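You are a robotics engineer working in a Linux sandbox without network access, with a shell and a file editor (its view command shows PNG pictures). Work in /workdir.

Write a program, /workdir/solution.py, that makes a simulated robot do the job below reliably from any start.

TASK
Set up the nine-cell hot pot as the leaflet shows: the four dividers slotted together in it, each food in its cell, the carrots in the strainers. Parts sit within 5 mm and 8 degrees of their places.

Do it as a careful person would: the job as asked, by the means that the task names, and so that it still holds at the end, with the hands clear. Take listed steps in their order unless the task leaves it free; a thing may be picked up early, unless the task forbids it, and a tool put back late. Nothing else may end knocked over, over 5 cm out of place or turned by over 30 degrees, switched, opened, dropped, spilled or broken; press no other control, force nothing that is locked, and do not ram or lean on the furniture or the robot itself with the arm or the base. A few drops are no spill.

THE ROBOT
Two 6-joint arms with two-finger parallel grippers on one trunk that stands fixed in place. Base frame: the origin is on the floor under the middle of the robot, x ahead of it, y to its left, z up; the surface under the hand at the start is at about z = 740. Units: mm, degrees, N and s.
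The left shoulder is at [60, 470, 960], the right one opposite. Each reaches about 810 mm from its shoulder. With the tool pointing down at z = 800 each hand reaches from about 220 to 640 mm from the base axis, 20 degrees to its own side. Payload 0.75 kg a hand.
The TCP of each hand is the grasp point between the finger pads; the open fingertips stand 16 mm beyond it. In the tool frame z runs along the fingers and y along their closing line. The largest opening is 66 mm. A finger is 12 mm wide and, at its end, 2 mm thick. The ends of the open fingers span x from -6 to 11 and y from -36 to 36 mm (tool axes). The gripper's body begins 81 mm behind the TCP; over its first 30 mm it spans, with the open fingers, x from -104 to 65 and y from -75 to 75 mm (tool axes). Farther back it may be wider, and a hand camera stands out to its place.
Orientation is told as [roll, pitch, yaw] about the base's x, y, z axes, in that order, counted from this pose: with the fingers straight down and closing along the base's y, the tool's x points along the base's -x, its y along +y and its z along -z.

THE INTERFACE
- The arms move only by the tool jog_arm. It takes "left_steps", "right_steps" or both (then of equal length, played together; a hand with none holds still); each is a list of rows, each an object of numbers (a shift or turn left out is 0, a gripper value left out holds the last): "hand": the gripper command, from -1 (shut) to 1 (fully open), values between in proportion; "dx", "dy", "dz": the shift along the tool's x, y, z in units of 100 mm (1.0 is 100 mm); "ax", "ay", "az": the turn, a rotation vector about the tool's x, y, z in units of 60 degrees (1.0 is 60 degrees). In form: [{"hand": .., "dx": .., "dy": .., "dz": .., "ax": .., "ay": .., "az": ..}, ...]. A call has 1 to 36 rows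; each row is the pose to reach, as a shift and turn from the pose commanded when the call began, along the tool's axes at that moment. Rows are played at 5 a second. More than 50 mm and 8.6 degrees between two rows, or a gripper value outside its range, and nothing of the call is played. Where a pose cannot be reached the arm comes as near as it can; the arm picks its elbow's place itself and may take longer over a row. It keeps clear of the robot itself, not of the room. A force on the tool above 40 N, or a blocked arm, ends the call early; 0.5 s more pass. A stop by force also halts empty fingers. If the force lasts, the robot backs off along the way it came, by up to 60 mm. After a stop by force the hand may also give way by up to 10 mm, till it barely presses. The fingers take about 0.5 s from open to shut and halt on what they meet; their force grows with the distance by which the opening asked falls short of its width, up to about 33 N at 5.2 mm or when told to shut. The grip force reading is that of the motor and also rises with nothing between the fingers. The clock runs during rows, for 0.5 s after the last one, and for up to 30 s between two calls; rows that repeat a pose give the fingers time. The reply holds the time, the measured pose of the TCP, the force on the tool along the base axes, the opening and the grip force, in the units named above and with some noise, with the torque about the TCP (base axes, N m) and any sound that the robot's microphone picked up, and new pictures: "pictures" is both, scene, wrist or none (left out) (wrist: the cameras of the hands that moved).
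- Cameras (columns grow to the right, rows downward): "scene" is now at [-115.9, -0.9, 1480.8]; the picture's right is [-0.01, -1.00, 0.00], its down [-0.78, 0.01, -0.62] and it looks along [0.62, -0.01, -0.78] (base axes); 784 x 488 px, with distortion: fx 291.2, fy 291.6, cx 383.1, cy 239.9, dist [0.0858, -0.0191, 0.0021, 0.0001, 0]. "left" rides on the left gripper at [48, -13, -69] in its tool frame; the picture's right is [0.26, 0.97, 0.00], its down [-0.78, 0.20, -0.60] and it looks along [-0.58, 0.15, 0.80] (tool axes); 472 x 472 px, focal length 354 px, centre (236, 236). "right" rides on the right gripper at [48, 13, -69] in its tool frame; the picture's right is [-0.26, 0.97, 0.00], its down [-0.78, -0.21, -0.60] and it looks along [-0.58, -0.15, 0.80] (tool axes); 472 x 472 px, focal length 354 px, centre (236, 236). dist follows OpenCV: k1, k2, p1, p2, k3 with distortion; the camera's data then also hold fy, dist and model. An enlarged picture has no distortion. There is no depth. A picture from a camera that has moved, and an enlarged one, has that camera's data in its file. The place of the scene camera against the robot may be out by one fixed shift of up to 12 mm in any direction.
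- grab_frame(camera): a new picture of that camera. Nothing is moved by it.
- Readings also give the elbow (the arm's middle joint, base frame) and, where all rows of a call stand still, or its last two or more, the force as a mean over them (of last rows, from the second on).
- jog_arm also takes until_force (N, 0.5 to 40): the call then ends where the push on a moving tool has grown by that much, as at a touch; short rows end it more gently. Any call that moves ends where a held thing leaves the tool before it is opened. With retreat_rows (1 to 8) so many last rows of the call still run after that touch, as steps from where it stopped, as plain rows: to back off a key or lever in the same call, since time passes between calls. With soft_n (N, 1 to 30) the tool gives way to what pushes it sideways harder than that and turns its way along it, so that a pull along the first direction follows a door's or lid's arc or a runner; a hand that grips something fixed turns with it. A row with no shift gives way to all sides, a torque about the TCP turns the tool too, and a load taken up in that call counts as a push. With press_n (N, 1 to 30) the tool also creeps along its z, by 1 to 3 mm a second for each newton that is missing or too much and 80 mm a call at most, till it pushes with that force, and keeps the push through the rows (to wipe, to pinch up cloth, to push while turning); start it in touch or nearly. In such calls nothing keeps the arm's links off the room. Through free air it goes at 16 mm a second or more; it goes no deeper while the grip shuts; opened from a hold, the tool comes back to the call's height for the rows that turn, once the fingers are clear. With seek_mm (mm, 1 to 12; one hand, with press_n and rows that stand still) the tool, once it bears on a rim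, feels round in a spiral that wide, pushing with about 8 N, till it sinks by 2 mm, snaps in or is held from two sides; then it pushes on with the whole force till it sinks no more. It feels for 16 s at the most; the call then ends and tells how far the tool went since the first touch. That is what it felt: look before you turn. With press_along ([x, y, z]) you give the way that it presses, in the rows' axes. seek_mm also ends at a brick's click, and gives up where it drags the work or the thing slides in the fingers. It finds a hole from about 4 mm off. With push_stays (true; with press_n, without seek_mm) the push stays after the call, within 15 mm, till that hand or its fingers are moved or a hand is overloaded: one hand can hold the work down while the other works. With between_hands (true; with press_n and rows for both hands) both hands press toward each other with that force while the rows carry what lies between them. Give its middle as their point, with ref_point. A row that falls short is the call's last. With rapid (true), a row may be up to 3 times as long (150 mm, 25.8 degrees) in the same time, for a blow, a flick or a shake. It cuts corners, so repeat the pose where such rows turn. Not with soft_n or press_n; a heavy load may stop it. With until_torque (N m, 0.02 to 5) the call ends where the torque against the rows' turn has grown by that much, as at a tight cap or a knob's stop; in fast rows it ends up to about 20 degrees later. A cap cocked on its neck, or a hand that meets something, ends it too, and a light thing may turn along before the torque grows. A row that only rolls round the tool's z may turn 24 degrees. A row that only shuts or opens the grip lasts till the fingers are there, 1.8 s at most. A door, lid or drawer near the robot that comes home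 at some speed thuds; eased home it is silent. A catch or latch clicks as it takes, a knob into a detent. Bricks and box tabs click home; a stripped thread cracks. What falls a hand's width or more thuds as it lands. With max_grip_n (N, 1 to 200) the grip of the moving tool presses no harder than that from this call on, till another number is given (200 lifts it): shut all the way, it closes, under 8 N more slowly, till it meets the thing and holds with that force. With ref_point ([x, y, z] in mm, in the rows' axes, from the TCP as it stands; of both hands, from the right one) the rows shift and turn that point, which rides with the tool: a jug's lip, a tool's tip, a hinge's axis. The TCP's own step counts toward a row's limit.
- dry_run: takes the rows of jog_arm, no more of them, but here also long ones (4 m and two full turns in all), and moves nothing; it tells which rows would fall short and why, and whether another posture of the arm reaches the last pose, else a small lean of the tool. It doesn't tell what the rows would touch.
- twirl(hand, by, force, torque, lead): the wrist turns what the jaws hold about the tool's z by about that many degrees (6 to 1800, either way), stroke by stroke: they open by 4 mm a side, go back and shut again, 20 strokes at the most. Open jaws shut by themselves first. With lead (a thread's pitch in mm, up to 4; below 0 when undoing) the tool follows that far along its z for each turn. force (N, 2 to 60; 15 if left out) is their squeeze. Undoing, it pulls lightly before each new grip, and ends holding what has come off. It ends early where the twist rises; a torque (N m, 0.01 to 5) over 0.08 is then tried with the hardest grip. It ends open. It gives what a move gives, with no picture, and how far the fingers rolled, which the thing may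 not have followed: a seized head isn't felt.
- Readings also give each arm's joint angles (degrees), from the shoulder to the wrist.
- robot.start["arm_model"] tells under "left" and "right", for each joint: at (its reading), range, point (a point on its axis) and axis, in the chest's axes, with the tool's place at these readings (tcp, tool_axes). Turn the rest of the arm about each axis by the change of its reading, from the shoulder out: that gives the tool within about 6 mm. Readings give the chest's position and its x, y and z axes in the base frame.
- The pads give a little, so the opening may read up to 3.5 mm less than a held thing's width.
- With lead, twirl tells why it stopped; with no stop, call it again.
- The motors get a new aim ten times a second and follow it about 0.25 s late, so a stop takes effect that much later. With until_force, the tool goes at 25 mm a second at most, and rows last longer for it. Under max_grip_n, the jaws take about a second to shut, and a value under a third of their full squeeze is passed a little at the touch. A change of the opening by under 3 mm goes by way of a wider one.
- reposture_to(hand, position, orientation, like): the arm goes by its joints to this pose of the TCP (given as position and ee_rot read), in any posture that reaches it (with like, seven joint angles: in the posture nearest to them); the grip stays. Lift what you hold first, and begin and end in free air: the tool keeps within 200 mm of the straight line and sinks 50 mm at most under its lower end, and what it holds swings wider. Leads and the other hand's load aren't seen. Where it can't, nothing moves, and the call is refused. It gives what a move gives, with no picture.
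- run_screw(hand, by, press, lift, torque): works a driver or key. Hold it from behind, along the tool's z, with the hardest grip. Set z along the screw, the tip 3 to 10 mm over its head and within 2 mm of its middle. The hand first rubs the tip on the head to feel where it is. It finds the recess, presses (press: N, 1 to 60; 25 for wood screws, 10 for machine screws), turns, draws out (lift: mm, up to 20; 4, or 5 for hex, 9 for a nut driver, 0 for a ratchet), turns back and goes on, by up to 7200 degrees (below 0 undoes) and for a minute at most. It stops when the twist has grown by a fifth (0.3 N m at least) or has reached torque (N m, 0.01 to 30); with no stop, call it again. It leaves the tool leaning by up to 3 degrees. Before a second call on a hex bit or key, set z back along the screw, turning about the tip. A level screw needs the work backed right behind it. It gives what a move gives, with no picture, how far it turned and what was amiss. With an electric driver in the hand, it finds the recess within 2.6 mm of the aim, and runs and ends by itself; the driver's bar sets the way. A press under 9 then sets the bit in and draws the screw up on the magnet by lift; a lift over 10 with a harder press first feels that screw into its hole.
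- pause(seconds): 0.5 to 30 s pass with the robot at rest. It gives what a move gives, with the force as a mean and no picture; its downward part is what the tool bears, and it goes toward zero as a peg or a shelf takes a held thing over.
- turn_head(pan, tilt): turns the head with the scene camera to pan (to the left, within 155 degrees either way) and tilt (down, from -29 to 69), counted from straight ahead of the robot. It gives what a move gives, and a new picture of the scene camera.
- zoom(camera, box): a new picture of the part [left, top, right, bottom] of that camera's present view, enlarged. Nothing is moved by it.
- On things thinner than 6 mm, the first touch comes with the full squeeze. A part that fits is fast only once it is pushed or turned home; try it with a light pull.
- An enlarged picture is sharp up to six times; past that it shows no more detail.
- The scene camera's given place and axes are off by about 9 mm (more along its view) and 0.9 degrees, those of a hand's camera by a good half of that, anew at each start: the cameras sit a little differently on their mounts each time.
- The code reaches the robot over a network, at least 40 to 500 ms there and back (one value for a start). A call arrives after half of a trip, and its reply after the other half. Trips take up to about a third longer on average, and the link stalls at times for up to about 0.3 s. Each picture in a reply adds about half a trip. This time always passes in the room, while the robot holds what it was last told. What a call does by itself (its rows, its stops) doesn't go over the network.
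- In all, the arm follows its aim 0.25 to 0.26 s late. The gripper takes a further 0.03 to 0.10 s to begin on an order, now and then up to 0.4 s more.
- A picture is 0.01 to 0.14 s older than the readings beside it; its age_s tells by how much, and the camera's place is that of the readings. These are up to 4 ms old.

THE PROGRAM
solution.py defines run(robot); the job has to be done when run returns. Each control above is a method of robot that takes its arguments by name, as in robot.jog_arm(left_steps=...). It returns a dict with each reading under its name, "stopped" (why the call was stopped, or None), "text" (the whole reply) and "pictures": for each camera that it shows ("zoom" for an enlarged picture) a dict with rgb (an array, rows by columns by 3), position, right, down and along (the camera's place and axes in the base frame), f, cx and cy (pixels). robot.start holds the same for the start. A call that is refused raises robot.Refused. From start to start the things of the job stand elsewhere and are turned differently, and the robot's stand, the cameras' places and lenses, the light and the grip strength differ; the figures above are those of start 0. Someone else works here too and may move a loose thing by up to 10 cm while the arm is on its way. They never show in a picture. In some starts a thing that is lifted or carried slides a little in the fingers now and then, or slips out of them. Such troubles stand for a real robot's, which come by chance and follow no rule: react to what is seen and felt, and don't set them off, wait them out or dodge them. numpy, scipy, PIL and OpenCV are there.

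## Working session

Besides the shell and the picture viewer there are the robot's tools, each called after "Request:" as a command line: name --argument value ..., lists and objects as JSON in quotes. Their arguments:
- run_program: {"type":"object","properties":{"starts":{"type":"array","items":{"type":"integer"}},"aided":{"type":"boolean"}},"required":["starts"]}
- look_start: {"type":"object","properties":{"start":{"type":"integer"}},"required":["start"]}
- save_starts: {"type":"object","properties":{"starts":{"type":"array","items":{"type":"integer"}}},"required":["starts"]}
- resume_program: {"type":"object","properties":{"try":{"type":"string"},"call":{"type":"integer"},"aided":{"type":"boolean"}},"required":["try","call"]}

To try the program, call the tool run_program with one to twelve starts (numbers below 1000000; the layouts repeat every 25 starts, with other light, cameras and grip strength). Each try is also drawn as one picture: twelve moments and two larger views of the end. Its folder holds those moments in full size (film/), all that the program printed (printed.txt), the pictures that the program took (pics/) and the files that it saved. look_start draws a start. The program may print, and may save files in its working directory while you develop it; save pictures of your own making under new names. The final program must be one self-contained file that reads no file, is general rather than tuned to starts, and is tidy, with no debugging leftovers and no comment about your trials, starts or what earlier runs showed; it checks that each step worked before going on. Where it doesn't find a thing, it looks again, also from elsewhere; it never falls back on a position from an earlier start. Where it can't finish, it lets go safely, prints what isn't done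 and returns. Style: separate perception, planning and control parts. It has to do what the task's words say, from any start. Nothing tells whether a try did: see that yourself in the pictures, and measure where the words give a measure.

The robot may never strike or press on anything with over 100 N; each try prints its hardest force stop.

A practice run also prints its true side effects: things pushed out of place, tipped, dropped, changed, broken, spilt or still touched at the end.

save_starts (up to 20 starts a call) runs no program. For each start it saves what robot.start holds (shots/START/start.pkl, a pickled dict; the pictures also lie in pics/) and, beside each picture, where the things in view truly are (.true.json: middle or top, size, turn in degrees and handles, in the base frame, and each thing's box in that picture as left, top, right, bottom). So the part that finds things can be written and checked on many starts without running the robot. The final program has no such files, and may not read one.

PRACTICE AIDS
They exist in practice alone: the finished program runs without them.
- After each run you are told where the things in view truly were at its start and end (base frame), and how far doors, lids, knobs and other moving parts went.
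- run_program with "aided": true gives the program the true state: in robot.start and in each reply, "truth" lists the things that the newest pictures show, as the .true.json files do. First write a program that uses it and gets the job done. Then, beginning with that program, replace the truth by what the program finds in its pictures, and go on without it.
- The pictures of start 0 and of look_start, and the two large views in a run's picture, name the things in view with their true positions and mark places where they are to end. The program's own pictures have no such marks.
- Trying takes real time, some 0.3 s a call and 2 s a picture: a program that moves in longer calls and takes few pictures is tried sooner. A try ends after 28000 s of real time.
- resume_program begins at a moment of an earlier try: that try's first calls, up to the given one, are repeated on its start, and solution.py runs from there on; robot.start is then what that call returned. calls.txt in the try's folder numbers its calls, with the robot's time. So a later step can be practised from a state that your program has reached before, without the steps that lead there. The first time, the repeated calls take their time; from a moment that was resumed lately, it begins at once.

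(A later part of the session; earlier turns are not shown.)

```bash
cd /workdir && cat src/n_handling.py src/p_job.py
```

```text
# ======================================================================================
# Control: picking up, setting down and sliding, each checked as it goes
# ======================================================================================

FULL_GRIP = 200
GRIP_FORCES = {"tofu": 8, "soup": 15, "carrot": 15, "corn": 15, "mushroom": 12}
SEARCH_SPOTS = [np.array([x, y, TABLE]) for y in (-260, -1, 260) for x in (400, 660)]
NUDGE_DEPTH = 3.0


class Hands:
    def __init__(self, link, arms, world, sight):
        self.link, self.arms, self.world, self.sight = link, arms, world, sight

    def other(self, arm):
        return self.arms[1 - self.arms.index(arm)]

    def travel(self, arm, goal, opening=None):
        arm.go(route(self.world, arm, goal, opening or 0), 20 if arm.held else 28, opening)

    def rise(self, arm, height):
        arm.go([shifted(arm.pose, Z * height)], 8, free=False)

    def park(self, arm):
        if gap(arm.pose, arm.rest)[0] > 40:
            self.travel(arm, arm.rest)
        if not arm.command_known:
            arm.anchor()

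    def stand_by(self, arm, thing):
        """The free hand watches while a divider is set in, and keeps out of the way otherwise."""
        goal = watchpoint(arm, self.world.pot)
        if thing.kind not in DIVIDERS or not arm.reaches(goal):
            self.park(arm)
        elif gap(arm.pose, goal)[0] > 20:
            self.travel(arm, goal, MAX_OPENING)

    def find_camera(self, arm):
        inward = -np.sign(arm.chain.shoulder[1])
        for shift in ((0, 0, 0), (60, 120 * inward, -20), (0, 220 * inward, -20)):
            self.travel(arm, shifted(arm.rest, shift), MAX_OPENING)
            if self.sight.find_camera(arm):
                return self.park(arm)
        raise Trouble(f"the {arm.side} camera does not show its fingers")

    def take_bearings(self, arm, thing, yaws, height):
        """Calibrates an arm by looking at a thing from several sides; returns the views that served."""
        self.park(self.other(arm))
        views = []
        for yaw in yaws:
            goal = viewpoint(arm, at_height(thing.pose, TABLE + 30)[:3, 3], yaw * DEG, height)
            if goal is not None:
                self.travel(arm, goal, MAX_OPENING)
                view, trusted = self.sight.bearings(arm)
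                views += [view] * trusted
        return views

    def search(self, seats):
        """Looks for the lost parts with the hands' cameras: where they were last seen, then all over the table."""
        for spot in [part.last_seen for part in self.world.lost() if part.last_seen is not None] + SEARCH_SPOTS:
            arm = min(self.arms, key=lambda arm: np.linalg.norm(spot - arm.chain.shoulder))
            goal = viewpoint(arm, spot, 0, 930)
            if self.world.lost() and goal is not None:
                self.park(self.other(arm))
                self.travel(arm, goal, MAX_OPENING)
                view = self.sight.bearings(arm)[0]
                self.sight.search_lost(seats, view, lambda points: view)

    def check_pot(self):
        if not self.sight.confirm_vessel(self.world.pot, 2.5):
            raise Trouble("the pot is not where it was")

    def check_grip(self, arm, kind, width):
        note("grip", kind, arm.opening, self.link.readings[arm.side + "_grasp_force"])
        if not arm.grips(width):
            raise Trouble(f"the {kind} is not in the fingers")

    def look_at(self, arm, thing):
        is_pot = thing is self.world.pot
        view, trusted = self.sight.bearings(arm, [] if is_pot else [thing])
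        if not (trusted if is_pot else self.sight.confirm(thing, view, 2 if trusted else 5)):
            raise Trouble(f"the {thing.kind} is not where it was")

    def hover(self, arm, thing, grasp):
        """Brings the open fingers over a thing and has a close look at it; returns the tool's pose for the grasp."""
        self.travel(arm, stand_off(thing.pose @ grasp.tool), grasp.opening)
        for _ in range(3):
            self.look_at(arm, thing)
            goal = thing.pose @ grasp.tool
            if gap(arm.pose, stand_off(goal))[0] < 7:
                break
            arm.go([stand_off(goal)], 8)
        return goal

    def reach_around(self, arm, thing, grasp):
        goal = self.hover(arm, thing, grasp)
        arm.go([arm.between(goal, stand_off(goal), 0.6), goal], 6, free=False)
        arm.settle(goal, 2, 2, 2)
        if gap(arm.pose, goal)[0] > 5:
            raise Trouble(f"the fingers do not get around the {thing.kind}")

    def pick(self, arm, thing, grasp):
        self.stand_by(self.other(arm), thing)
        self.reach_around(arm, thing, grasp)
        arm.set_fingers(0, 6, max_grip_n=GRIP_FORCES.get(thing.kind, FULL_GRIP))
        self.check_grip(arm, thing.kind, grasp.width)
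        arm.take(thing, grasp)
        self.rise(arm, 40)
        self.check_grip(arm, thing.kind, grasp.width)

    def look_at_held(self, arm):
        """Measures how the part sits in the fingers."""
        thing = arm.held
        self.check_grip(arm, thing.kind, arm.width)
        if thing.kind in DIVIDERS:
            views = [self.sight.view_of(np.r_[thing.corners(arm.held_pose), self.world.pot.corners()])]
            view, trusted = self.sight.bearings(self.other(arm))
            views += [view] * trusted
        else:
            views = [self.sight.bearings(arm)[0]]
        if not self.sight.confirm_held(arm, views):
            raise Trouble(f"the {thing.kind} does not show in the fingers")

    def lower(self, arm, goal):
        """Lets the held part down step by step, and stops if it catches on something."""
        way = arm.pose[2, 3] - goal[2, 3]
        for height in np.linspace(way, 0, int(way / 32) + 2)[1:]:
            arm.go([shifted(goal, Z * height)], 5, free=False)
            if arm.pose[2, 3] - goal[2, 3] > height + 7:
                raise Trouble(f"the {arm.held.kind} does not go down")
        arm.settle(goal, 3 if arm.held.kind in DIVIDERS else 1.3, 8, 4)

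    def let_go(self, arm):
        arm.set_fingers(arm.width + 2 * RELEASE_GAP + 8 * (arm.held.kind not in FOOD_SIZES), 4)
        arm.give_up()
        self.rise(arm, 50)

    def put(self, arm, goal):
        """Sets the held part down at a goal; a goal in the pot follows the pot."""
        thing, pot = arm.held, self.world.pot
        in_pot = inverse(pot.pose) @ goal if pot.covers(goal[:3, 3], POT_WALL) else None
        height, aside = approach(thing, goal, self.world.standing())

        def tool(shift):
            return shifted(goal @ inverse(arm.grip), shift)

        self.stand_by(self.other(arm), thing)
        self.travel(arm, tool(Z * height + aside))
        for _ in range(3):
            if in_pot is not None:
                self.check_pot()
                goal = pot.pose @ in_pot
            self.look_at_held(arm)
            goal = best_goal(self.world, arm, [goal])
            if goal is None:
                raise Trouble(f"the {thing.kind} cannot be set down as it is held")
            distance, angle = gap(arm.pose, tool(Z * height + aside))
            if distance < 7 and angle < 3 * DEG:
                break
            self.travel(arm, tool(Z * height + aside))
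        drop = release_height(tool(0), arm.width, self.world.standing())
        note("put", thing.kind, "drop", drop)
        arm.go([tool(Z * (height - 4)), tool(Z * (height - 10))], 4)
        arm.settle(tool(Z * (height - 10)), 1.5 if thing.kind in DIVIDERS else 3)
        self.lower(arm, tool(Z * drop))
        self.let_go(arm)
        self.check_result(arm, thing, goal)

    def check_result(self, arm, thing, goal):
        thing.pose = goal
        arm.set_fingers(MAX_OPENING, 2)
        if not self.sight.confirm(thing, self.sight.bearings(arm, [thing])[0], 3):
            raise Trouble(f"the {thing.kind} does not stand where it was left")

    def set_aside(self, arm, goal):
        """Sets the held part down on a spare place by feel alone."""
        tool = goal @ inverse(arm.grip)
        self.park(self.other(arm))
        self.travel(arm, shifted(tool, Z * approach(arm.held, goal, self.world.standing())[0]))
        with contextlib.suppress(Trouble):
            self.lower(arm, tool)
        self.let_go(arm)

    def nudge(self, arm, thing, touch, goal):
        """Draws a food a few millimetres, with the fingertips pressed lightly on its top."""
        self.park(self.other(arm))
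        start = self.hover(arm, thing, touch._replace(opening=24))
        arm.go([shifted(start, Z * 30)], 8, touch.opening)
        arm.go([shifted(start, -Z * NUDGE_DEPTH)], 4, free=False)
        end = at_height(goal @ inverse(thing.pose) @ arm.pose, start[2, 3] - NUDGE_DEPTH)
        arm.drag(end)
        self.rise(arm, 55)
        self.check_result(arm, thing, goal)

    def slide_pot(self, goal, holds):
        """Slides the pot over the table, with one of its walls pinched in each hand."""
        pot = self.world.pot
        for arm in self.arms:
            self.park(arm)
        for arm, grasp in zip(self.arms, holds):
            self.reach_around(arm, pot, grasp)
        self.link.play({arm: [arm.relaxed()] * 4 for arm in self.arms}, 0, max_grip_n=FULL_GRIP)
        for arm, grasp in zip(self.arms, holds):
            self.check_grip(arm, "pot", grasp.width)
        places = [slid(pot.pose, goal, share) for share in eased(int(gap(pot.pose, goal)[0] / 8) + 5)]
        grips = {arm: inverse(pot.pose) @ arm.pose for arm in self.arms}
        self.link.play({arm: arm.commands([arm.calibration.reading_for(place @ grip) for place in places])
                        for arm, grip in grips.items()})
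        for arm in self.arms:
            note("slid", arm.side, arm.opening, arm.pose @ inverse(grips[arm]), goal)
        self.link.play({arm: [arm.relaxed()] * 2 for arm in self.arms})
        self.world.move(pot, at_height(slid(*(arm.pose @ inverse(grip) for arm, grip in grips.items()), 0.5), TABLE))
        self.link.play({arm: [arm.relaxed()] * 3 for arm in self.arms}, holds[0].width + 10)
        for arm in self.arms:
            self.rise(arm, 50)
            self.park(arm)

    def withdraw(self):
        """After a trouble: frees the fingers of anything but a part that is still held, and parks the arms."""
        for arm in self.arms:
            if arm.held and not arm.grips(arm.width):
                thing = arm.held
                arm.give_up()
                thing.lose()
            if not arm.held and self.link.readings[arm.side + "_grasp_force"] > 3:
                arm.set_fingers(min(arm.opening + 7, MAX_OPENING))
        for arm in self.arms:
            self.park(arm)


# ======================================================================================
# The job
# ======================================================================================

MOVES_PER_SEAT, MAX_FETCHES, MAX_SEARCHES, MAX_TROUBLES = 8, 6, 4, 25
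MISFIT_TO_MEND = 0.75


class Job:
    def __init__(self, robot):
        self.link = Link(robot)
        self.arms = [Arm(self.link, "left"), Arm(self.link, "right")]
        self.world = World([seat.kind for seat in SEATS])
        self.sight = Sight(self.link, self.arms, self.world)
        self.hands = Hands(self.link, self.arms, self.world, self.sight)
        self.tries = collections.Counter()
        self.home = self.workplace = None
        self.prepared = self.calibrated = self.pot_is_away = False

    def may_try(self, what, limit):
        self.tries[what] += 1
        return self.tries[what] <= limit

    def prepare(self):
        for arm in self.arms:
            arm.anchor()
        for arm in self.arms:
            self.hands.find_camera(arm)
        self.sight.aim_head()
        self.prepared = True

    def survey(self):
        self.hands.withdraw()
        missing = self.sight.survey(SEATS)
        note("missing", [thing.kind for thing in missing + self.world.lost()])
        note("world", self.world)
        for vessel in missing:
            if vessel is self.world.pot or vessel.pose is None:
                self.sight.aim_head()
                raise Trouble(f"the {vessel.kind} is not to be seen")

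    def calibrate(self):
        left, right = self.arms
        world, hands = self.world, self.hands
        views = hands.take_bearings(left, world.rack, (40, -20, -70), 910)
        if len(views) < 2:
            raise Trouble("the rack is not where it was")
        self.sight.sort_dividers(views)
        hands.take_bearings(left, world.pot, (0,), 900)
        if not hands.take_bearings(right, world.tray, (-30, 40), 910):
            raise Trouble("the tray is not where it was")
        hands.take_bearings(right, world.pot, (0,), 900)
        self.calibrated = True

    def slide(self, wanted):
        goal, holds = plan_slide(self.world, self.arms, wanted)
        if goal is not None and not self.pot_is_at(goal):
            self.hands.slide_pot(goal, holds)
            self.survey()
            if not self.pot_is_at(goal):
                raise Trouble("the pot has not come along")

    def pot_is_at(self, place):
        return place is not None and np.abs(self.world.pot.corners(place) - self.world.pot.corners()).max() < 20

    def fetch_pot(self):
        """Draws the pot near, so that the hands reach into all of its cells from above."""
        pot = self.world.pot
        self.home = pot.pose if self.home is None else self.home
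        self.pot_is_away = True
        self.slide(WORKPLACE)
        for arm in self.arms[::-1]:
            self.hands.take_bearings(arm, pot, (-45, 0, 45), 890)
        self.workplace = pot.pose

    def return_pot(self):
        """Slides the pot back; what could not be done by now is given up."""
        self.tries.update(dict.fromkeys(self.due_seats(), MOVES_PER_SEAT))
        self.slide(self.home)
        self.pot_is_away = False

    def due_seats(self):
        allowed = MISFIT_TO_MEND if self.pot_is_away else 1
        return [seat for seat in SEATS if self.tries[seat] < MOVES_PER_SEAT and seat.is_due(self.world, allowed)]

    def free_hand(self, arm):
        """Deals with a part that is still held after a trouble: on to its seat, else aside to be taken anew."""
        onward = self.may_try("held", 2)
        goal = plan_put(self.world, arm, [seat for seat in SEATS if onward and seat.is_due(self.world, 1)])
        if goal is None:
            raise Trouble(f"there is no place for the {arm.held.kind}")
        if onward:
            self.hands.put(arm, goal)
        else:
            self.hands.set_aside(arm, goal)
            self.survey()

    def serve(self, seat):
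        """Makes one move toward a part sitting well in the seat; tells whether there was one."""
        nudging = seat.kind in FOOD_SIZES and seat.occupant(self.world)
        move = (plan_nudge if nudging else plan_move)(self.world, self.arms, seat)
        if move is None:
            note("no move", seat.name)
            return False
        self.tries[seat] += 1
        self.tries["held"] = 0
        note("nudge" if nudging else "move", seat.name, move.arm.side, move.cost, move.thing.pose, move.grasp.tool, move.goal)
        if nudging:
            self.hands.nudge(move.arm, move.thing, move.grasp, move.goal)
        else:
            self.hands.pick(move.arm, move.thing, move.grasp)
            self.hands.put(move.arm, move.goal)
        note("misfit", seat.name, seat.misfit(self.world))
        return True

    def step(self):
        """Does the next thing for the pot's contents; tells whether there was one."""
        holder = next((arm for arm in self.arms if arm.held), None)
        due = self.due_seats()
        if not self.calibrated:
            self.calibrate()
        elif holder:
            self.free_hand(holder)
        elif self.world.lost() and self.may_try("search", MAX_SEARCHES):
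            self.hands.search(SEATS)
        elif due and not self.pot_is_at(self.workplace) and self.may_try("fetch", MAX_FETCHES):
            self.fetch_pot()
        elif not any(self.serve(seat) for seat in due):
            if not due or self.pot_is_at(WORKPLACE) or not self.may_try("fetch", MAX_FETCHES):
                return False
            self.fetch_pot()
        return True

    def work(self):
        """Goes on from whatever state things are in, until a fresh look shows nothing more to do."""
        if not self.prepared:
            self.prepare()
        self.survey()
        while True:
            if self.step():
                while self.step():
                    pass
                self.survey()
            elif self.pot_is_away:
                self.return_pot()
            else:
                return self.hands.withdraw()

    def give_up(self):
        """Sets down what is still held, and takes the hands out of the way."""
        for arm in self.arms:
            with contextlib.suppress(Trouble):
                if arm.held:
                    goal = plan_put(self.world, arm)
                    self.hands.set_aside(arm, arm.held.pose if goal is None else goal)
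        with contextlib.suppress(Trouble):
            self.hands.withdraw()

    def undone(self):
        if self.world.pot.pose is None:
            return ["everything, as the pot was not found"]
        return [seat.name for seat in SEATS if seat.misfit(self.world) > 1] + ["putting the pot back"] * self.pot_is_away


def run(robot):
    job = Job(robot)
    for _ in range(MAX_TROUBLES):
        try:
            job.work()
            break
        except Trouble as trouble:
            print(f"Looking again, as {trouble}.")
            note("TROUBLE", trouble)
    else:
        job.give_up()
    undone = job.undone()
    print("Not done: " + "; ".join(undone) + "." if undone else "The hot pot is set up.")
```

```bash
cd /workdir && cat src/i_sight.py src/h_world.py
```

```text
# ======================================================================================
# Perception: looking
# ======================================================================================


class Sight:
    """Takes pictures and keeps the world and the arms' calibration up to date. It moves no arm."""

    def __init__(self, link, arms, world):
        self.link, self.arms, self.world = link, arms, world
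        self.scene_camera = link.readings["pictures"]["scene"]
        self.scene_error = None
        self.recent = []
        self.pans = itertools.cycle((0, 8, -8))

    def aim_head(self):
        """Turns the head to the table, a little differently each time."""
        self.scene_camera = self.link.call("turn_head", pan=next(self.pans), tilt=50)["pictures"]["scene"]

    def hide_arms(self, view, own=None):
        for arm in self.arms:
            tool = arm.pose
            if arm is own:
                for side in (-1, 1):
                    tip, knuckle, root = (finger_corners(side, arm.opening, back) for back in (0, 55, 80))
                    base = np.r_[knuckle + 12 * Z, root]
                    view.block(carry(tool, np.r_[tip, knuckle]), 4)
                    view.block(carry(tool, np.r_[base, base + 40 * side * Y]), 4)
                continue
            cube = np.array(list(itertools.product((-38, 38), repeat=3)))
            joints = arm.chain.frames(arm.chain.joints(tool))[1][1:4]
            links = [np.r_[a + cube, b + cube] for a, b in zip(joints, joints[1:])]
            for piece in list(carry(tool, hand_pieces(arm.opening)).reshape(-1, 8, 3)) + links:
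                if view.depth(piece).min() > 10:
                    view.block(piece, 3 * view.focal / view.depth(piece).mean())

    def scene_view(self, points):
        """An enlarged picture of the scene camera that shows the points."""
        camera = self.scene_camera
        local = (points - camera["position"]) @ np.array([camera["right"], camera["down"], camera["along"]]).T
        lens = np.array([[camera["f"], 0, camera["cx"]], [0, camera.get("fy", camera["f"]), camera["cy"]], [0, 0, 1]])
        distortion = np.array(camera.get("dist", np.zeros(5)), float)
        pixels = cv2.projectPoints(local, np.zeros(3), np.zeros(3), lens, distortion)[0][:, 0]
        size = np.array(camera["rgb"].shape[1::-1])
        half = size * np.clip(((np.ptp(pixels, axis=0) + 24) / size).max(), 1 / 6, 1) / 2
        middle = np.clip((pixels.min(axis=0) + pixels.max(axis=0)) / 2, half, size - half)
        box = np.round(np.r_[middle - half, middle + half]).astype(int).tolist()
        view = View(self.link.call("zoom", camera="scene", box=box)["pictures"]["zoom"])
        if self.scene_error is not None:
            view.pose = view.told @ self.scene_error
        self.hide_arms(view)
        return view

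    def view_of(self, points):
        """Like scene_view, but a close picture taken since the last move serves again."""
        self.recent = [(time, view) for time, view in self.recent if time == self.link.moves]
        for _, view in self.recent:
            pixels = view.project(points)
            if np.all((pixels > 4) & (pixels < view.size - 4)):
                return view
        self.recent.append((self.link.moves, self.scene_view(points)))
        return self.recent[-1][1]

    def picture(self, arm):
        return View(self.link.call("grab_frame", camera=arm.side)["pictures"][arm.side])

    def find_camera(self, arm):
        """Measures where a hand's camera sits; tells whether the fingers showed clearly."""
        arm.mount, fit = find_mount(self.picture(arm), arm.reading, arm.opening)
        note("mount", arm.side, fit)
        return fit.good(0.7, 20)

    def hand_view(self, arm):
        view = self.picture(arm)
        view.pose = arm.pose @ arm.mount
        self.hide_arms(view, own=arm)
        return view

    def bearings(self, arm, without=()):
        """A hand's picture, and whether the things around were where they should be and told its pose."""
        view, tool = self.hand_view(arm), arm.pose
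        unhidden = view.blocked.copy()
        for thing in self.world.parts:
            if thing.holder:
                for body in thing.shape.bodies or [thing.corners(np.eye(4))]:
                    view.block(carry(thing.holder.held_pose, body), 10)
        spread = arm.calibration.spread(arm.reading)
        effort = 4 if np.linalg.norm(spread[3:]) > 1.5 * DEG else 1
        fit = fit_shape([view], shape_of(self.world.standing(without), tool), tool, spread, effort=effort)
        view.blocked = unhidden
        note("bearings", arm.side, fit, twist_between(fit.pose, tool))
        trusted = bool((fit.good(0.48, 8) or fit.good(0.4, 45)) and np.linalg.norm(fit.state) < 6)
        if trusted:
            arm.calibration.learn(arm.reading, tool @ inverse(fit.pose) @ tool, fit.information)
            view.pose = arm.pose @ arm.mount
        return view, trusted

    def fit_thing(self, thing, views, guess, spread, effort=1):
        return fit_shape(views, thing.shape, guess, spread, self.world.boxes([thing]), effort)

    def fit_standing(self, thing, view, guess, reach, degrees, effort=1):
        """Fits a part that may have slid and turned on its floor; None if it isn't there."""
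        lean = 1.2 * (thing.kind in DIVIDERS)
        degrees *= {"corn": 0, "carrot": 0, "mushroom": 2}.get(thing.kind, 0.25 if lean else 1)
        foot = flat_pose(*guess[:2, 3], thing.corners(guess)[:, 2].min(), yaw_of(guess))
        spread = spread_about(foot, guess, spread_of((reach, reach, lean), (lean / 3, lean / 3, degrees)))
        fit = self.fit_thing(thing, [view], guess, spread, effort)
        share = coloured_share(view, thing.kind, fit.pose, self.world.boxes([thing])) if thing.shape.bodies else 1
        note("standing", thing.kind, fit, share, twist_between(guess, fit.pose))
        return fit if fit.good(0.42, 4) and share > 0.25 or fit.good(0.6, 12) else None

    def confirm(self, thing, view, reach=2.0):
        """Updates a part that is still about where it was; tells whether it is."""
        fit = self.fit_standing(thing, view, thing.pose, reach, 1.5 * reach)
        if fit:
            thing.pose = fit.pose
        return fit is not None

    def confirm_held(self, arm, views):
        """Updates how a part sits in the fingers; tells whether it is there."""
        thing, guess = arm.held, arm.held_pose
        spreads = [(arm.pose, spread_of((3, 1.2, 3), (0.8, 3, 0.8))),
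                   (arm.pose, spread_of((6, 1.2, 7), (1, 4 if thing.kind in DIVIDERS else 12, 1)))]
        if thing.kind == "strainer":
            spreads.append((guess @ pose(STRAINER_GRIP), spread_of(2, (1.5, 1.5, 20))))
        fits = [self.fit_thing(thing, views, guess, spread_about(pivot, guess, spread), 3) for pivot, spread in spreads]
        fit = max(fits, key=lambda other: other.score + (other is fits[0]))
        note("held", thing.kind, fit, twist_between(np.eye(4), inverse(arm.pose) @ fit.pose @ inverse(arm.grip)))
        if fit.good(0.4, 4):
            arm.grip = inverse(arm.pose) @ fit.pose
        return fit.good(0.4, 4)

    def confirm_vessel(self, vessel, least=0.0):
        """The same for the pot, tray or rack, together with what is in it. A shift under least is ignored."""
        group = self.world.with_contents(vessel)
        view = self.view_of(np.concatenate([thing.corners() for thing in group]))
        shown = [vessel] if vessel is self.world.pot else group
        fit = fit_shape([view], shape_of(shown, vessel.pose), vessel.pose,
                        spread_of((3, 3, 0), (0, 0, 1)), self.world.boxes(shown), effort=2)
        note("vessel", vessel.kind, fit, twist_between(vessel.pose, fit.pose))
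        if fit.good(0.45, 12) and np.abs(vessel.corners(fit.pose) - vessel.corners()).max() > least:
            self.world.move(vessel, fit.pose)
        return fit.good(0.45, 12)

    def wide_view(self):
        return self.scene_view(np.array(list(itertools.product((230, WORK_AREA[1, 0]), WORK_AREA[:, 1], (740, 800)))))

    def search_vessel(self, wide, shape, lines, level, yaws, without):
        spread = spread_of((7, 5, 0), (0, 0, 1.5))
        fits = []
        for x, y, yaw in TopView(wide, TABLE + level).outlines(lines, yaws, 5):
            guess = flat_pose(x, y, TABLE, yaw)
            unlevelled = spread_about(wide.pose, guess, SCENE_CAMERA_SPREAD)
            fits.append(fit_shape([wide], shape, guess, unlevelled if self.scene_error is None else spread,
                                  self.world.boxes(without), effort=2))
        note("search", *fits)
        return max(fits, key=lambda fit: fit.score)

    def search_pot(self, wide):
        pot = self.world.pot
        group = self.world.with_contents(pot)
        fit = self.search_vessel(wide, pot.shape, sides_of(117, 117), POT_RIM, np.arange(-45, 45, 2) * DEG, group)
        if not fit.good(0.45, 25):
            return False
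        if pot.pose is None:
            view = self.scene_view(pot.corners(fit.pose))
            seen = self.fit_thing(pot, [view], fit.pose, spread_of(4, 1), effort=3).pose
            self.scene_error = levelling(view.told, seen)
            wide.pose = wide.told @ self.scene_error
            pot.pose = view.told @ self.scene_error @ inverse(view.told) @ seen
        else:
            self.world.move(pot, fit.pose)
        return self.confirm_vessel(pot)

    def search_tray(self, wide):
        tray = self.world.tray
        fit = self.search_vessel(wide, tray.shape, sides_of(TRAY_HALF, TRAY_HALF), TRAY_RIM,
                                 np.arange(-45, 45, 2) * DEG, self.world.with_contents(tray))
        if fit.good(0.45, 15):
            if tray.pose is not None:
                self.world.move(tray, fit.pose)
            tray.pose = fit.pose
        return fit.good(0.45, 15) and self.confirm_vessel(tray)

    def search_rack(self, wide):
        rack = self.world.rack
        group = self.world.with_contents(rack)
        slots = rack_slots(np.eye(4)) if rack.pose is None else [inverse(rack.pose) @ part.pose for part in group[1:]]
        if not slots:
            return False
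        shape = Shape.joined([(rack.shape, np.eye(4))] + [(SHAPES["upper divider"], slot) for slot in slots])
        lines = np.array([[(end * DIVIDER_LENGTH / 2, slot[1, 3]) for end in (-1, 1)] for slot in slots])
        fit = self.search_vessel(wide, shape, lines, RACK_FLOOR + DIVIDER_HEIGHT, np.arange(-60, 60, 2) * DEG, group)
        if fit.good(0.4, 20):
            if rack.pose is not None:
                self.world.move(rack, fit.pose)
            rack.pose = fit.pose
        return fit.good(0.4, 20)

    def search_places(self, thing, places, view_of):
        for place in places:
            if not self.world.is_taken(place, thing.kind):
                fit = self.fit_standing(thing, view_of(thing.corners(place)), place, 2, 2, 2)
                if fit and (thing.kind in DIVIDERS or fit.good(0.55)):
                    return fit.pose
        return None

    def sort_dividers(self, views):
        """Settles which of the dividers in the rack have their slots up."""
        dividers = [part for part in self.world.with_contents(self.world.rack) if part.kind in DIVIDERS]

        def slots_down(part):
            lower, upper = (fit_shape(views, SHAPES[kind], part.pose, spread_of(1, 0.4), self.world.boxes([part]), 2)
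                            for kind in DIVIDERS)
            note("kind", part.pose, lower, upper, upper.score - lower.score)
            return upper.score - lower.score

        for part, place in zip(dividers, [part.pose for part in sorted(dividers, key=slots_down)]):
            part.pose = place

    def search_coloured(self, thing, wide, view_of):
        strainer = thing.kind == "strainer"
        middle = STRAINER_GRIP if strainer else Z * FOOD_SIZES[thing.kind][1] * 0.6
        top = TopView(wide, TABLE + TRAY_FLOOR + middle[2])
        tray_yaw = 0 if self.world.tray.pose is None else yaw_of(self.world.tray.pose)
        yaws = np.arange(0, 360, 20) if strainer else (0,) if thing.kind in ROUND_FOODS else (0, 30, -30)
        for spot in top.blobs(colour_mask(wide, thing.kind), 12 if strainer else 22, 6):
            guesses = [flat_pose(*spot, tray_yaw + yaw * DEG) @ pose(-middle) for yaw in yaws]
            guesses = [at_height(guess, self.world.floor(guess[:3, 3], thing.kind)) for guess in guesses]
            if any(part.kind in FOOD_SIZES and not strainer and np.linalg.norm(part.position[:2] - spot[:2]) < 25
                   or part.kind == thing.kind and np.linalg.norm(carry(part.pose, middle) - spot) < 20
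                   for part in self.world.standing()):
                continue
            view = view_of(np.concatenate([thing.corners(guess) for guess in guesses]))
            fits = [fit for guess in guesses if (fit := self.fit_standing(thing, view, guess, 4, 8, 2))]
            if fits := [fit for fit in fits if fit.good(0.55)]:
                return max(fits, key=lambda fit: fit.score).pose
        return None

    def search_lost(self, seats, wide, view_of):
        """Looks for the lost parts all over a wide view, and at the places that are made for them."""
        world = self.world
        for part in world.lost():
            places = [seat.place(world) for seat in seats if seat.kind == part.kind]
            if part.kind not in DIVIDERS:
                part.pose = self.search_coloured(part, wide, view_of)
            elif world.rack.pose is not None:
                places = rack_slots(world.rack.pose) + places
            if part.pose is None:
                part.pose = self.search_places(part, places, view_of)

    def survey(self, seats):
        """Finds everything that is in no hand: where it was or else anywhere. Returns the vessels that do not show."""
        world = self.world
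        wide = functools.cache(self.wide_view)
        missing = []
        for vessel, search in ((world.pot, self.search_pot), (world.tray, self.search_tray), (world.rack, self.search_rack)):
            if not (vessel.pose is not None and self.confirm_vessel(vessel)) and not search(wide()):
                missing.append(vessel)
        if world.pot in missing:
            return missing
        free = [part for part in world.standing() if part in world.parts]
        for part in [part for part in free if not self.confirm(part, self.view_of(part.corners()))]:
            part.lose()
        if world.lost():
            self.search_lost(seats, wide(), self.view_of)
        return missing


# ======================================================================================
# Perception: what is known of the table
# ======================================================================================


class Thing:
    """A part with its pose (None while it is lost), and the arm that holds it."""

    def __init__(self, kind):
        self.kind, self.pose, self.holder, self.last_seen = kind, None, None, None

    @property
    def shape(self):
        return SHAPES[self.kind]

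    @property
    def position(self):
        return self.pose[:3, 3]

    def lose(self):
        self.last_seen, self.pose = self.position, None

    def covers(self, point, half):
        return self.pose is not None and np.all(np.abs(carry(inverse(self.pose), point)[:2]) < half)

    def corners(self, place=None):
        """Corners of the box around it, at its own pose or at another."""
        points = np.concatenate([self.shape.ends.reshape(-1, 3)] + self.shape.bodies)
        box = list(itertools.product(*zip(points.min(axis=0), points.max(axis=0))))
        return carry(self.pose if place is None else place, box)


class World:
    def __init__(self, kinds):
        self.pot, self.tray, self.rack = Thing("pot"), Thing("tray"), Thing("rack")
        self.parts = [Thing(kind) for kind in kinds]

    def standing(self, without=()):
        """The things that have been found and are in no hand."""
        return [thing for thing in [self.pot, self.tray, self.rack] + self.parts
                if thing.pose is not None and thing.holder is None and thing not in without]

    def lost(self):
        return [part for part in self.parts if part.pose is None]

    def with_contents(self, thing):
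        """The thing, and what stands in it."""
        half = {"pot": POT_WALL, "tray": TRAY_HALF, "rack": RACK_HALF}.get(thing.kind, 0)
        return [thing] + [part for part in self.standing() if part in self.parts and thing.covers(part.position, half)]

    def is_taken(self, place, kind):
        """Whether a part stands there already that leaves no room for one of this kind."""
        rivals = FOOD_SIZES if kind in FOOD_SIZES else DIVIDERS if kind in DIVIDERS else (kind,)
        return any(np.linalg.norm(part.position[:2] - place[:2, 3]) < 20 for part in self.standing() if part.kind in rivals)

    def move(self, thing, place):
        step = place @ inverse(thing.pose)
        for moved in self.with_contents(thing):
            moved.pose = step @ moved.pose

    def boxes(self, without=()):
        return [box for thing in self.standing(without) for box in thing.shape.boxes_at(thing.pose)]

    def floor(self, point, kind):
        """The height on which a part of this kind stands at that point."""
        for thing in self.standing():
            if thing.kind == "strainer" and kind in FOOD_SIZES and thing.covers(point, 15):
                return thing.position[2] + CUP_FLOOR
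        for thing, half, height in ((self.pot, POT_WALL, POT_FLOOR), (self.tray, TRAY_HALF, TRAY_FLOOR),
                                    (self.rack, RACK_HALF, RACK_FLOOR)):
            if thing.covers(point, half):
                return TABLE + height
        return TABLE


def shape_of(things, frame):
    """The things as one shape in the given frame."""
    return Shape.joined([(thing.shape, inverse(frame) @ thing.pose) for thing in things])


def rack_slots(rack):
    return [rack @ pose((0, (1.5 - k) * RACK_PITCH, RACK_FLOOR + DIVIDER_HEIGHT / 2)) for k in range(4)]
```

```bash
cd /workdir && cat src/m_control.py; ls runs | tail -8; head -c 5000 runs/024_start22/notes.txt
```

```text
# ======================================================================================
# Control: moving soft arms with friction
# ======================================================================================

MAX_OPENING = 66.0
MAX_ROWS = 36


class Trouble(Exception):
    """A step did not work out."""


class Link:
    """The robot's controls, with the newest readings kept."""

    def __init__(self, robot):
        self.robot = robot
        self.readings = dict(robot.start)
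        self.moves = 0

    def call(self, name, **arguments):
        try:
            reply = getattr(self.robot, name)(**arguments)
        except self.robot.Refused as refusal:
            raise Trouble(f"{name} was refused: {refusal}") from refusal
        self.readings.update(reply)
        self.moves += name not in ("zoom", "grab_frame")
        return reply

    def play(self, tracks, opening=None, **options):
        """Plays a list of commanded poses for each drive, all together."""
        fingers = {} if opening is None else {"hand": float(np.clip(2 * opening / MAX_OPENING - 1, -1, 1))}
        for first in range(0, max(map(len, tracks.values())), MAX_ROWS):
            parts = {drive: track[first:first + MAX_ROWS] for drive, track in tracks.items()}
            steps = {drive.side + "_steps": [drive.row(command) | fingers for command in part] for drive, part in parts.items()}
            reply = self.call("jog_arm", **steps, **options)
            stopped = reply["stopped"] or "out of reach" * ("out of reach" in reply["text"])
            for drive, part in parts.items():
                drive.command = drive.relaxed() if stopped else part[-1]
                drive.command_known &= not stopped
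            if stopped:
                raise Trouble(f"the move was stopped: {stopped}")


class Friction:
    """Learns how far each joint's command has to lead it: sag plus a band against the motion."""

    PRIOR = np.array([[0, 0, .29, 0], [-.05, -.14, .24, .055], [0, -.15, .25, .055],
                      [0, 0, .16, 0], [0, 0, .09, 0], [0, 0, .33, 0]]) * DEG
    SPREAD = np.array([[.03, 0, .1, 0], [.15, .05, .15, .02], [.1, .06, .1, .02],
                       [.03, .3, .05, .1], [.03, .3, .05, .1], [.03, .3, .08, 0]]) * DEG
    NOISE = 0.2 * DEG

    def __init__(self):
        self.weights = self.PRIOR.copy()
        self.covariance = np.array([np.diag(s**2) for s in self.SPREAD])

    @staticmethod
    def features(loads, way):
        return np.stack([np.ones(6), loads, way, way * np.abs(loads)], axis=1)

    def lead(self, loads, way):
        return np.sum(self.weights * self.features(loads, way), axis=1)

    def learn(self, loads, way, lead, joints):
        features = self.features(loads, way)
        for j in np.flatnonzero(joints):
            self.covariance[j] += np.diag(0.1 * self.SPREAD[j]) ** 2
            spread = self.covariance[j] @ features[j]
            variance = features[j] @ spread + self.NOISE**2
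            surprise = np.clip(lead[j] - self.weights[j] @ features[j], -2.5 * variance**0.5, 2.5 * variance**0.5)
            self.weights[j] += spread * surprise / variance
            self.covariance[j] -= np.outer(spread, spread) / variance


class Drive:
    """Works out the commands that make one arm's readings follow a path."""

    def __init__(self, link, side):
        self.link, self.side = link, side
        self.chain = Chain(link.readings["arm_model"][side], np.round(link.readings["chest position"]))
        self.friction = Friction()
        self.command = self.reading
        self.command_known = False
        self.way, self.run = np.zeros(6), np.zeros(6)
        self.payload = 0.0

    @property
    def reading(self):
        angles = self.link.readings[self.side + "_ee_rot"]
        rotation = Rotation.from_euler("xyz", angles, degrees=True).as_matrix() @ TOOL_DOWN
        return pose(self.link.readings[self.side + "_position"], rotation)

    @property
    def opening(self):
        return self.link.readings[self.side + "_gripper_width"]

    def loads(self, q):
        return self.chain.loads(q, self.payload)

    def relaxed(self):
        """The command that holds the arm where it stands without pressing on anything."""
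        q = self.chain.joints(self.reading)
        self.way = np.zeros(6)
        return self.chain.tool(q + self.friction.lead(self.loads(q), self.way))

    def anchor(self):
        """Gives the arm an absolute command where it stands, since rows count from the command."""
        command = self.relaxed()
        angles = Rotation.from_matrix(command[:3, :3] @ TOOL_DOWN).as_euler("xyz", degrees=True)
        self.link.call("reposture_to", hand=self.side, position=command[:3, 3].tolist(),
                       orientation=angles.tolist(), like=list(self.link.readings[self.side + "_joint angles"]))
        self.command, self.command_known = command, True

    def row(self, command):
        twist = twist_between(self.command, command) / np.repeat([100, 60 * DEG], 3)
        return dict(zip(("dx", "dy", "dz", "ax", "ay", "az"), twist.tolist()))

    def between(self, a, b, share):
        """A pose on the way from a to b; the wrist turns the way that keeps it within its range."""
        headings = [np.arctan2(*self.chain.to_wrist(p)[1::-1]) for p in (a, b)]
        yaws = [heading + wrap(tool_yaw(p) - heading) for p, heading in zip((a, b), headings)]
        blend = a + (b - a) * share
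        return tool_pose(blend[:3, 3], yaws[0] + (yaws[1] - yaws[0]) * share, blend[:3, 2])

    def path(self, stations, speed):
        """Poses for the rows through the stations, easing in and out; speed is in mm a row."""
        stations = [self.reading] + list(stations)
        lengths = []
        for a, b in zip(stations, stations[1:]):
            angle = 2 * gap(a, self.between(a, b, 0.5))[1] / DEG
            lengths.append(max(gap(a, b)[0] / speed, angle / min(6.0, speed / 3), 1e-3))
        marks = np.r_[0, np.cumsum(lengths)]
        poses = []
        for mark in eased(int(np.ceil(marks[-1])) + 3) * marks[-1]:
            k = min(np.searchsorted(marks, mark) - 1, len(lengths) - 1)
            poses.append(self.between(stations[k], stations[k + 1], (mark - marks[k]) / lengths[k]))
        return poses

    def commands(self, poses):
        """Leads each joint by its sag and friction, so that the readings pass through the poses."""
        track = np.array([self.chain.joints(p) for p in [self.reading] + poses])
        self.way, self.run = np.zeros(6), np.zeros(6)
        commands = []
        for k, q in enumerate(track):
            ahead = track[min(k + 3, len(track) - 1)] - q
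            flips = (np.abs(ahead) > 0.05 * DEG) & (np.sign(ahead) != self.way)
            self.way[flips], self.run[flips] = np.sign(ahead[flips]), 0
            self.run += np.abs(q - track[max(k - 1, 0)])
            commands.append(self.chain.tool(q + self.friction.lead(self.loads(q), self.way)))
        return commands

    def learn_friction(self):
        if self.command_known:
            q = self.chain.joints(self.reading)
            self.friction.learn(self.loads(q), self.way, self.chain.joints(self.command) - q, self.run > 1.2 * DEG)


def eased(count):
    """Shares of a way for so many rows, slow at both ends."""
    pace = np.minimum(1, np.minimum(np.arange(1, count + 1) / 3, np.arange(count, 0, -1) / 4))
    return np.cumsum(pace) / pace.sum()


class Arm(Drive):
    """A drive that is told true poses, with its camera's mount and what its hand holds."""

    def __init__(self, link, side):
        super().__init__(link, side)
        self.calibration = Calibration(self.chain)
        self.mount = self.held = self.grip = self.width = None
        outward = np.sign(self.chain.shoulder[1])
        self.rest = tool_pose((300, 480 * outward, 1000), -30 * DEG * outward)

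    @property
    def pose(self):
        return self.calibration.true_pose(self.reading)

    @property
    def held_pose(self):
        return self.pose @ self.grip

    def reaches(self, place, slack=12.0):
        return self.chain.slack(place) > -40 and self.chain.reaches(self.calibration.reading_for(place), slack)

    def strain(self, place):
        """A cost for poses near the end of the arm's reach or of its wrist's roll."""
        slack = self.chain.slack(place)
        return (self.chain.joints(place)[5] / (100 * DEG)) ** 2 + (max(0, 40 - slack) / 15) ** 2 + (max(0, 20 - slack) / 3) ** 2

    def go(self, stations, speed=25.0, opening=None, free=True):
        """Moves through true poses; free tells that it touches nothing at the end."""
        poses = self.path([self.calibration.reading_for(station) for station in stations], speed)
        self.link.play({self: self.commands(poses)}, opening)
        if free:
            self.learn_friction()
        note("go", self.side, stations[-1], "off", self.pose[:3, 3] - stations[-1][:3, 3], gap(self.pose, stations[-1])[1] / DEG)

    def settle(self, goal, sideways, height=5.0, tries=3):
        """Rises a little and comes down anew, aiming off by half the miss, until the hand is that near the goal."""
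        aim = goal
        for _ in range(tries):
            miss = self.pose[:3, 3] - goal[:3, 3]
            if np.hypot(*miss[:2]) < sideways and abs(miss[2]) < height:
                return
            aim = shifted(aim, -np.clip(miss / 2, -1, 1))
            self.go([shifted(aim, Z * 12), aim], 5.0, free=False)

    def drag(self, goal):
        """Moves sideways against friction, aiming farther and farther beyond the goal until the hand is there."""
        aim = goal
        for _ in range(6):
            self.go([aim], 3.0, free=False)
            miss = (self.pose[:3, 3] - goal[:3, 3]) * (1, 1, 0)
            if np.linalg.norm(miss) < 1.3:
                return
            aim = shifted(aim, -np.clip(0.8 * miss, -2.5, 2.5))

    def grips(self, width):
        return max(width - 5, 0.6) < self.opening < width + 3

    def take(self, thing, grasp):
        self.held, self.grip, self.width, thing.holder = thing, inverse(grasp.tool), grasp.width, self
        self.payload = 0.25 if thing.kind in DIVIDERS else 0.04

    def give_up(self):
        self.held.pose, self.held.holder = self.held_pose, None
        self.held, self.payload = None, 0.0

    def set_fingers(self, opening, rows=3, **options):
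        self.link.play({self: [self.relaxed()] * rows}, opening, **options)
023_start6
023_start9
024_start18
024_start19
024_start20
024_start21
024_start22
024_start23
3 0/4 go left [300.0 480.0 1000.0 0.0 0.0 -30.0] off [-0.2 0.3 -0.8] 0.10
4 1/5 mount left Fit(q0.88 s36 n1.6)
5 1/7 go right [300.0 -480.0 1000.0 0.0 0.0 30.0] off [0.3 1.5 0.5] 0.30
6 1/8 mount right Fit(q0.75 s32 n1.6)
8 3/19 search Fit(q0.64 s85 n2.3) Fit(q0.32 s36 n1.3) Fit(q0.35 s50 n1.0) Fit(q0.27 s40 n4.2) Fit(q0.31 s42 n4.3)
10 4/23 vessel pot Fit(q0.71 s136 n0.0) [0.0 -0.0 0.0 0.0 -0.0 -0.0]
10 6/27 search Fit(q0.77 s35 n0.6) Fit(q0.50 s23 n0.6) Fit(q0.45 s23 n0.9) Fit(q0.58 s13 n1.3) Fit(q0.56 s15 n0.5)
11 6/29 vessel tray Fit(q0.76 s46 n0.1) [0.2 0.1 0.0 0.0 0.0 0.1]
11 8/33 search Fit(q0.71 s129 n1.0) Fit(q0.54 s97 n0.7) Fit(q0.52 s95 n1.2) Fit(q0.41 s73 n1.6) Fit(q0.24 s41 n2.2)
12 9/35 standing lower divider Fit(q0.79 s56 n0.1) 1 [-0.1 0.0 0.0 -0.0 0.0 0.0]
12 9/35 standing lower divider Fit(q0.73 s52 n0.1) 1 [-0.1 0.0 -0.1 -0.0 0.0 0.0]
12 9/35 standing upper divider Fit(q0.70 s50 n0.2) 1 [-0.3 -0.0 -0.1 -0.0 0.0 0.0]
12 9/36 standing upper divider Fit(q0.83 s59 n0.1) 1 [0.1 -0.1 0.0 0.0 -0.0 0.0]
13 9/37 standing strainer Fit(q0.14 s10 n0.5) 0.61 [0.3 0.1 0.0 0.0 0.0 4.0]
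13 9/38 standing strainer Fit(q0.16 s11 n1.8) 0.76 [-5.2 -1.0 0.0 0.0 0.0 9.4]
13 10/38 standing strainer Fit(q0.18 s13 n1.2) 0.77 [-1.4 3.7 0.0 0.0 0.0 5.6]
13 10/38 standing strainer Fit(q0.27 s19 n1.3) 0.95 [0.1 1.5 0.0 0.0 0.0 9.7]
13 10/38 standing strainer Fit(q0.25 s18 n2.8) 0.95 [2.2 10.1 0.0 0.0 0.0 -8.3]
13 10/39 standing strainer Fit(q0.18 s13 n2.5) 0.85 [3.0 8.9 0.0 0.0 0.0 -7.2]
13 10/39 standing strainer Fit(q0.15 s10 n2.0) 0.74 [7.4 2.8 0.0 0.0 0.0 0.6]
13 10/39 standing strainer Fit(q0.15 s10 n2.3) 0.52 [6.3 -5.4 0.0 0.0 0.0 7.0]
13 11/39 standing strainer Fit(q0.17 s11 n1.9) 0.50 [7.0 -1.2 0.0 0.0 0.0 -5.7]
13 11/39 standing strainer Fit(q0.15 s10 n0.7) 0.63 [0.4 -1.0 0.0 0.0 0.0 5.1]
13 11/40 standing strainer Fit(q0.19 s13 n0.4) 0.61 [0.4 -0.2 0.0 0.0 0.0 2.8]
13 11/40 standing strainer Fit(q0.26 s18 n2.2) 0.78 [1.6 -8.5 0.0 0.0 0.0 4.5]
13 11/40 standing strainer Fit(q0.63 s44 n3.0) 0.95 [0.7 -11.2 0.0 0.0 0.0 9.5]
13 12/40 standing strainer Fit(q0.63 s44 n1.4) 0.95 [-1.5 -1.0 0.0 0.0 0.0 -10.3]
13 12/40 standing strainer Fit(q0.62 s44 n4.4) 0.95 [-0.1 9.2 0.0 0.0 0.0 -30.1]
13 12/41 standing strainer Fit(q0.21 s15 n1.9) 0.76 [-7.1 -0.3 0.0 0.0 0.0 -5.7]
13 12/41 standing strainer Fit(q0.18 s13 n1.6) 0.55 [5.4 -1.6 0.0 0.0 0.0 5.2]
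13 12/41 standing strainer Fit(q0.19 s13 n1.5) 0.88 [-5.5 1.9 0.0 0.0 0.0 -3.8]
14 13/43 standing strainer Fit(q0.20 s14 n1.2) 0.72 [2.4 2.6 0.0 0.0 0.0 -6.4]
14 13/44 standing strainer Fit(q0.19 s13 n0.8) 0.79 [2.4 -2.1 0.0 0.0 0.0 1.2]
14 13/44 standing strainer Fit(q0.20 s14 n0.7) 0.63 [-1.3 -0.3 0.0 0.0 0.0 4.5]
14 13/45 standing strainer Fit(q0.21 s15 n1.7) 0.78 [1.2 3.0 0.0 0.0 0.0 -11.5]
14 13/45 standing strainer Fit(q0.16 s11 n0.7) 0.88 [-1.9 -1.5 0.0 0.0 0.0 -3.1]
14 14/45 standing strainer Fit(q0.30 s21 n0.9) 0.86 [-1.2 -3.2 0.0 0.0 0.0 1.3]
14 14/46 standing strainer Fit(q0.30 s21 n2.4) 0.86 [-1.1 5.6 0.0 0.0 0.0 -15.9]
14 14/46 standing strainer Fit(q0.19 s13 n2.1) 0.76 [-2.7 5.0 0.0 0.0 0.0 -12.5]
14 14/46 standing strainer Fit(q0.16 s11 n1.7) 0.71 [-2.0 4.4 0.0 0.0 0.0 -9.5]
14 14/47 standing strainer Fit(q0.18 s12 n0.5) 0.72 [-2.1 0.3 0.0 0.0 0.0 0.6]
14 15/47 standing strainer Fit(q0.33 s23 n4.3) 0.77 [0.5 -11.0 0.0 0.0 0.0 26.7]
14 15/47 standing strainer Fit(q0.32 s22 n1.0) 0.77 [-1.4 -1.1 0.0 0.0 0.0 7.3]
14 15/47 standing strainer Fit(q0.32 s23 n2.7) 0.77 [-0.0 9.0 0.0 0.0 0.0 -12.3]
14 15/48 standing strainer Fit(q0.63 s44 n3.3) 0.87 [2.3 -7.5 0.0 0.0 0.0 21.4]
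14 15/48 standing strainer Fit(q0.63 s44 n0.6) 0.87 [1.3 1.9 0.0 0.0 0.0 1.5]
14 16/48 standing strainer Fit(q0.63 s44 n3.7) 0.86 [3.5 11.0 0.0 0.0 0.0 -18.3]
14 16/49 standing strainer Fit(q0.24 s17 n2.5) 0.77 [3.9 6.9 0.0 0.0 0.0 -11.5]
14 16/49 standing strainer Fit(q0.21 s15 n0.6) 0.72 [2.5 -0.2 0.0 0.0 0.0 0.6]
14 16/49 standing tofu Fit(q0.85 s23 n2.3) 0.76 [-8.8 2.0 0.0 0.0 0.0 -2.2]
14 16/49 standing tofu Fit(q0.85 s23 n4.6) 0.76 [-6.6 6.1 0.0 0.0 0.0 -32.0]
14 16/49 standing tofu Fit(q0.85 s23 n4.1) 0.76 [-8.6 -2.7 0.0 0.0 0.0 27.6]
14 17/50 standing tofu Fit(q0.83 s22 n2.2) 0.76 [-8.4 0.3 0.0 0.0 0.0 5.7]
14 17/50 standing tofu Fit(q0.83 s22 n3.7) 0.76 [-7.1 4.5 0.0 0.0 0.0 -23.9]
14 17/50 standing tofu Fit(q0.31 s8 n2.3) 0.38 [-2.4 -3.4 0.0 0.0 0.0 -16.2]
14 17/50 standing corn Fit(q0.76 s24 n2.4) 0.82 [6.2 -7.5 0.0 0.0 0.0 0.0]
14 17/50 standing corn Fit(q0.74 s24 n2.1) 0.84 [4.6 -7.0 0.0 0.0 0.0 0.0]
14 17/50 standing soup Fit(q0.70 s20 n1.4) 0.79 [-5.4 1.1 0.0 0.0 0.0 -0.3]
14 17/51 standing soup Fit(q0.70 s20 n4.0) 0.79 [-4.2 3.7 0.0 0.0 0.0 -30.1]
14 17/51 standing soup Fit(q0.70 s20 n3.9) 0.80 [-5.3 -1.7 0.0 0.0 0.0 29.4]
14 18/51 standing carrot Fit(q0.76 s19 n1.6) 0.71 [-6.1 1.5 0.0 0.0 0.0 0.0]
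14 18/51 standing carrot Fit(q0.78 s21 n0.8) 0.71 [-3.2 0.8 0.0 0.0 0.0 0.0]
14 18/51 standing mushroom Fit(q0.13 s4 n0.8) 0.78 [-0.7 1.3 0.0 0.0 0.0 -10.8]
14 18/51 standing mushroom Fi
```

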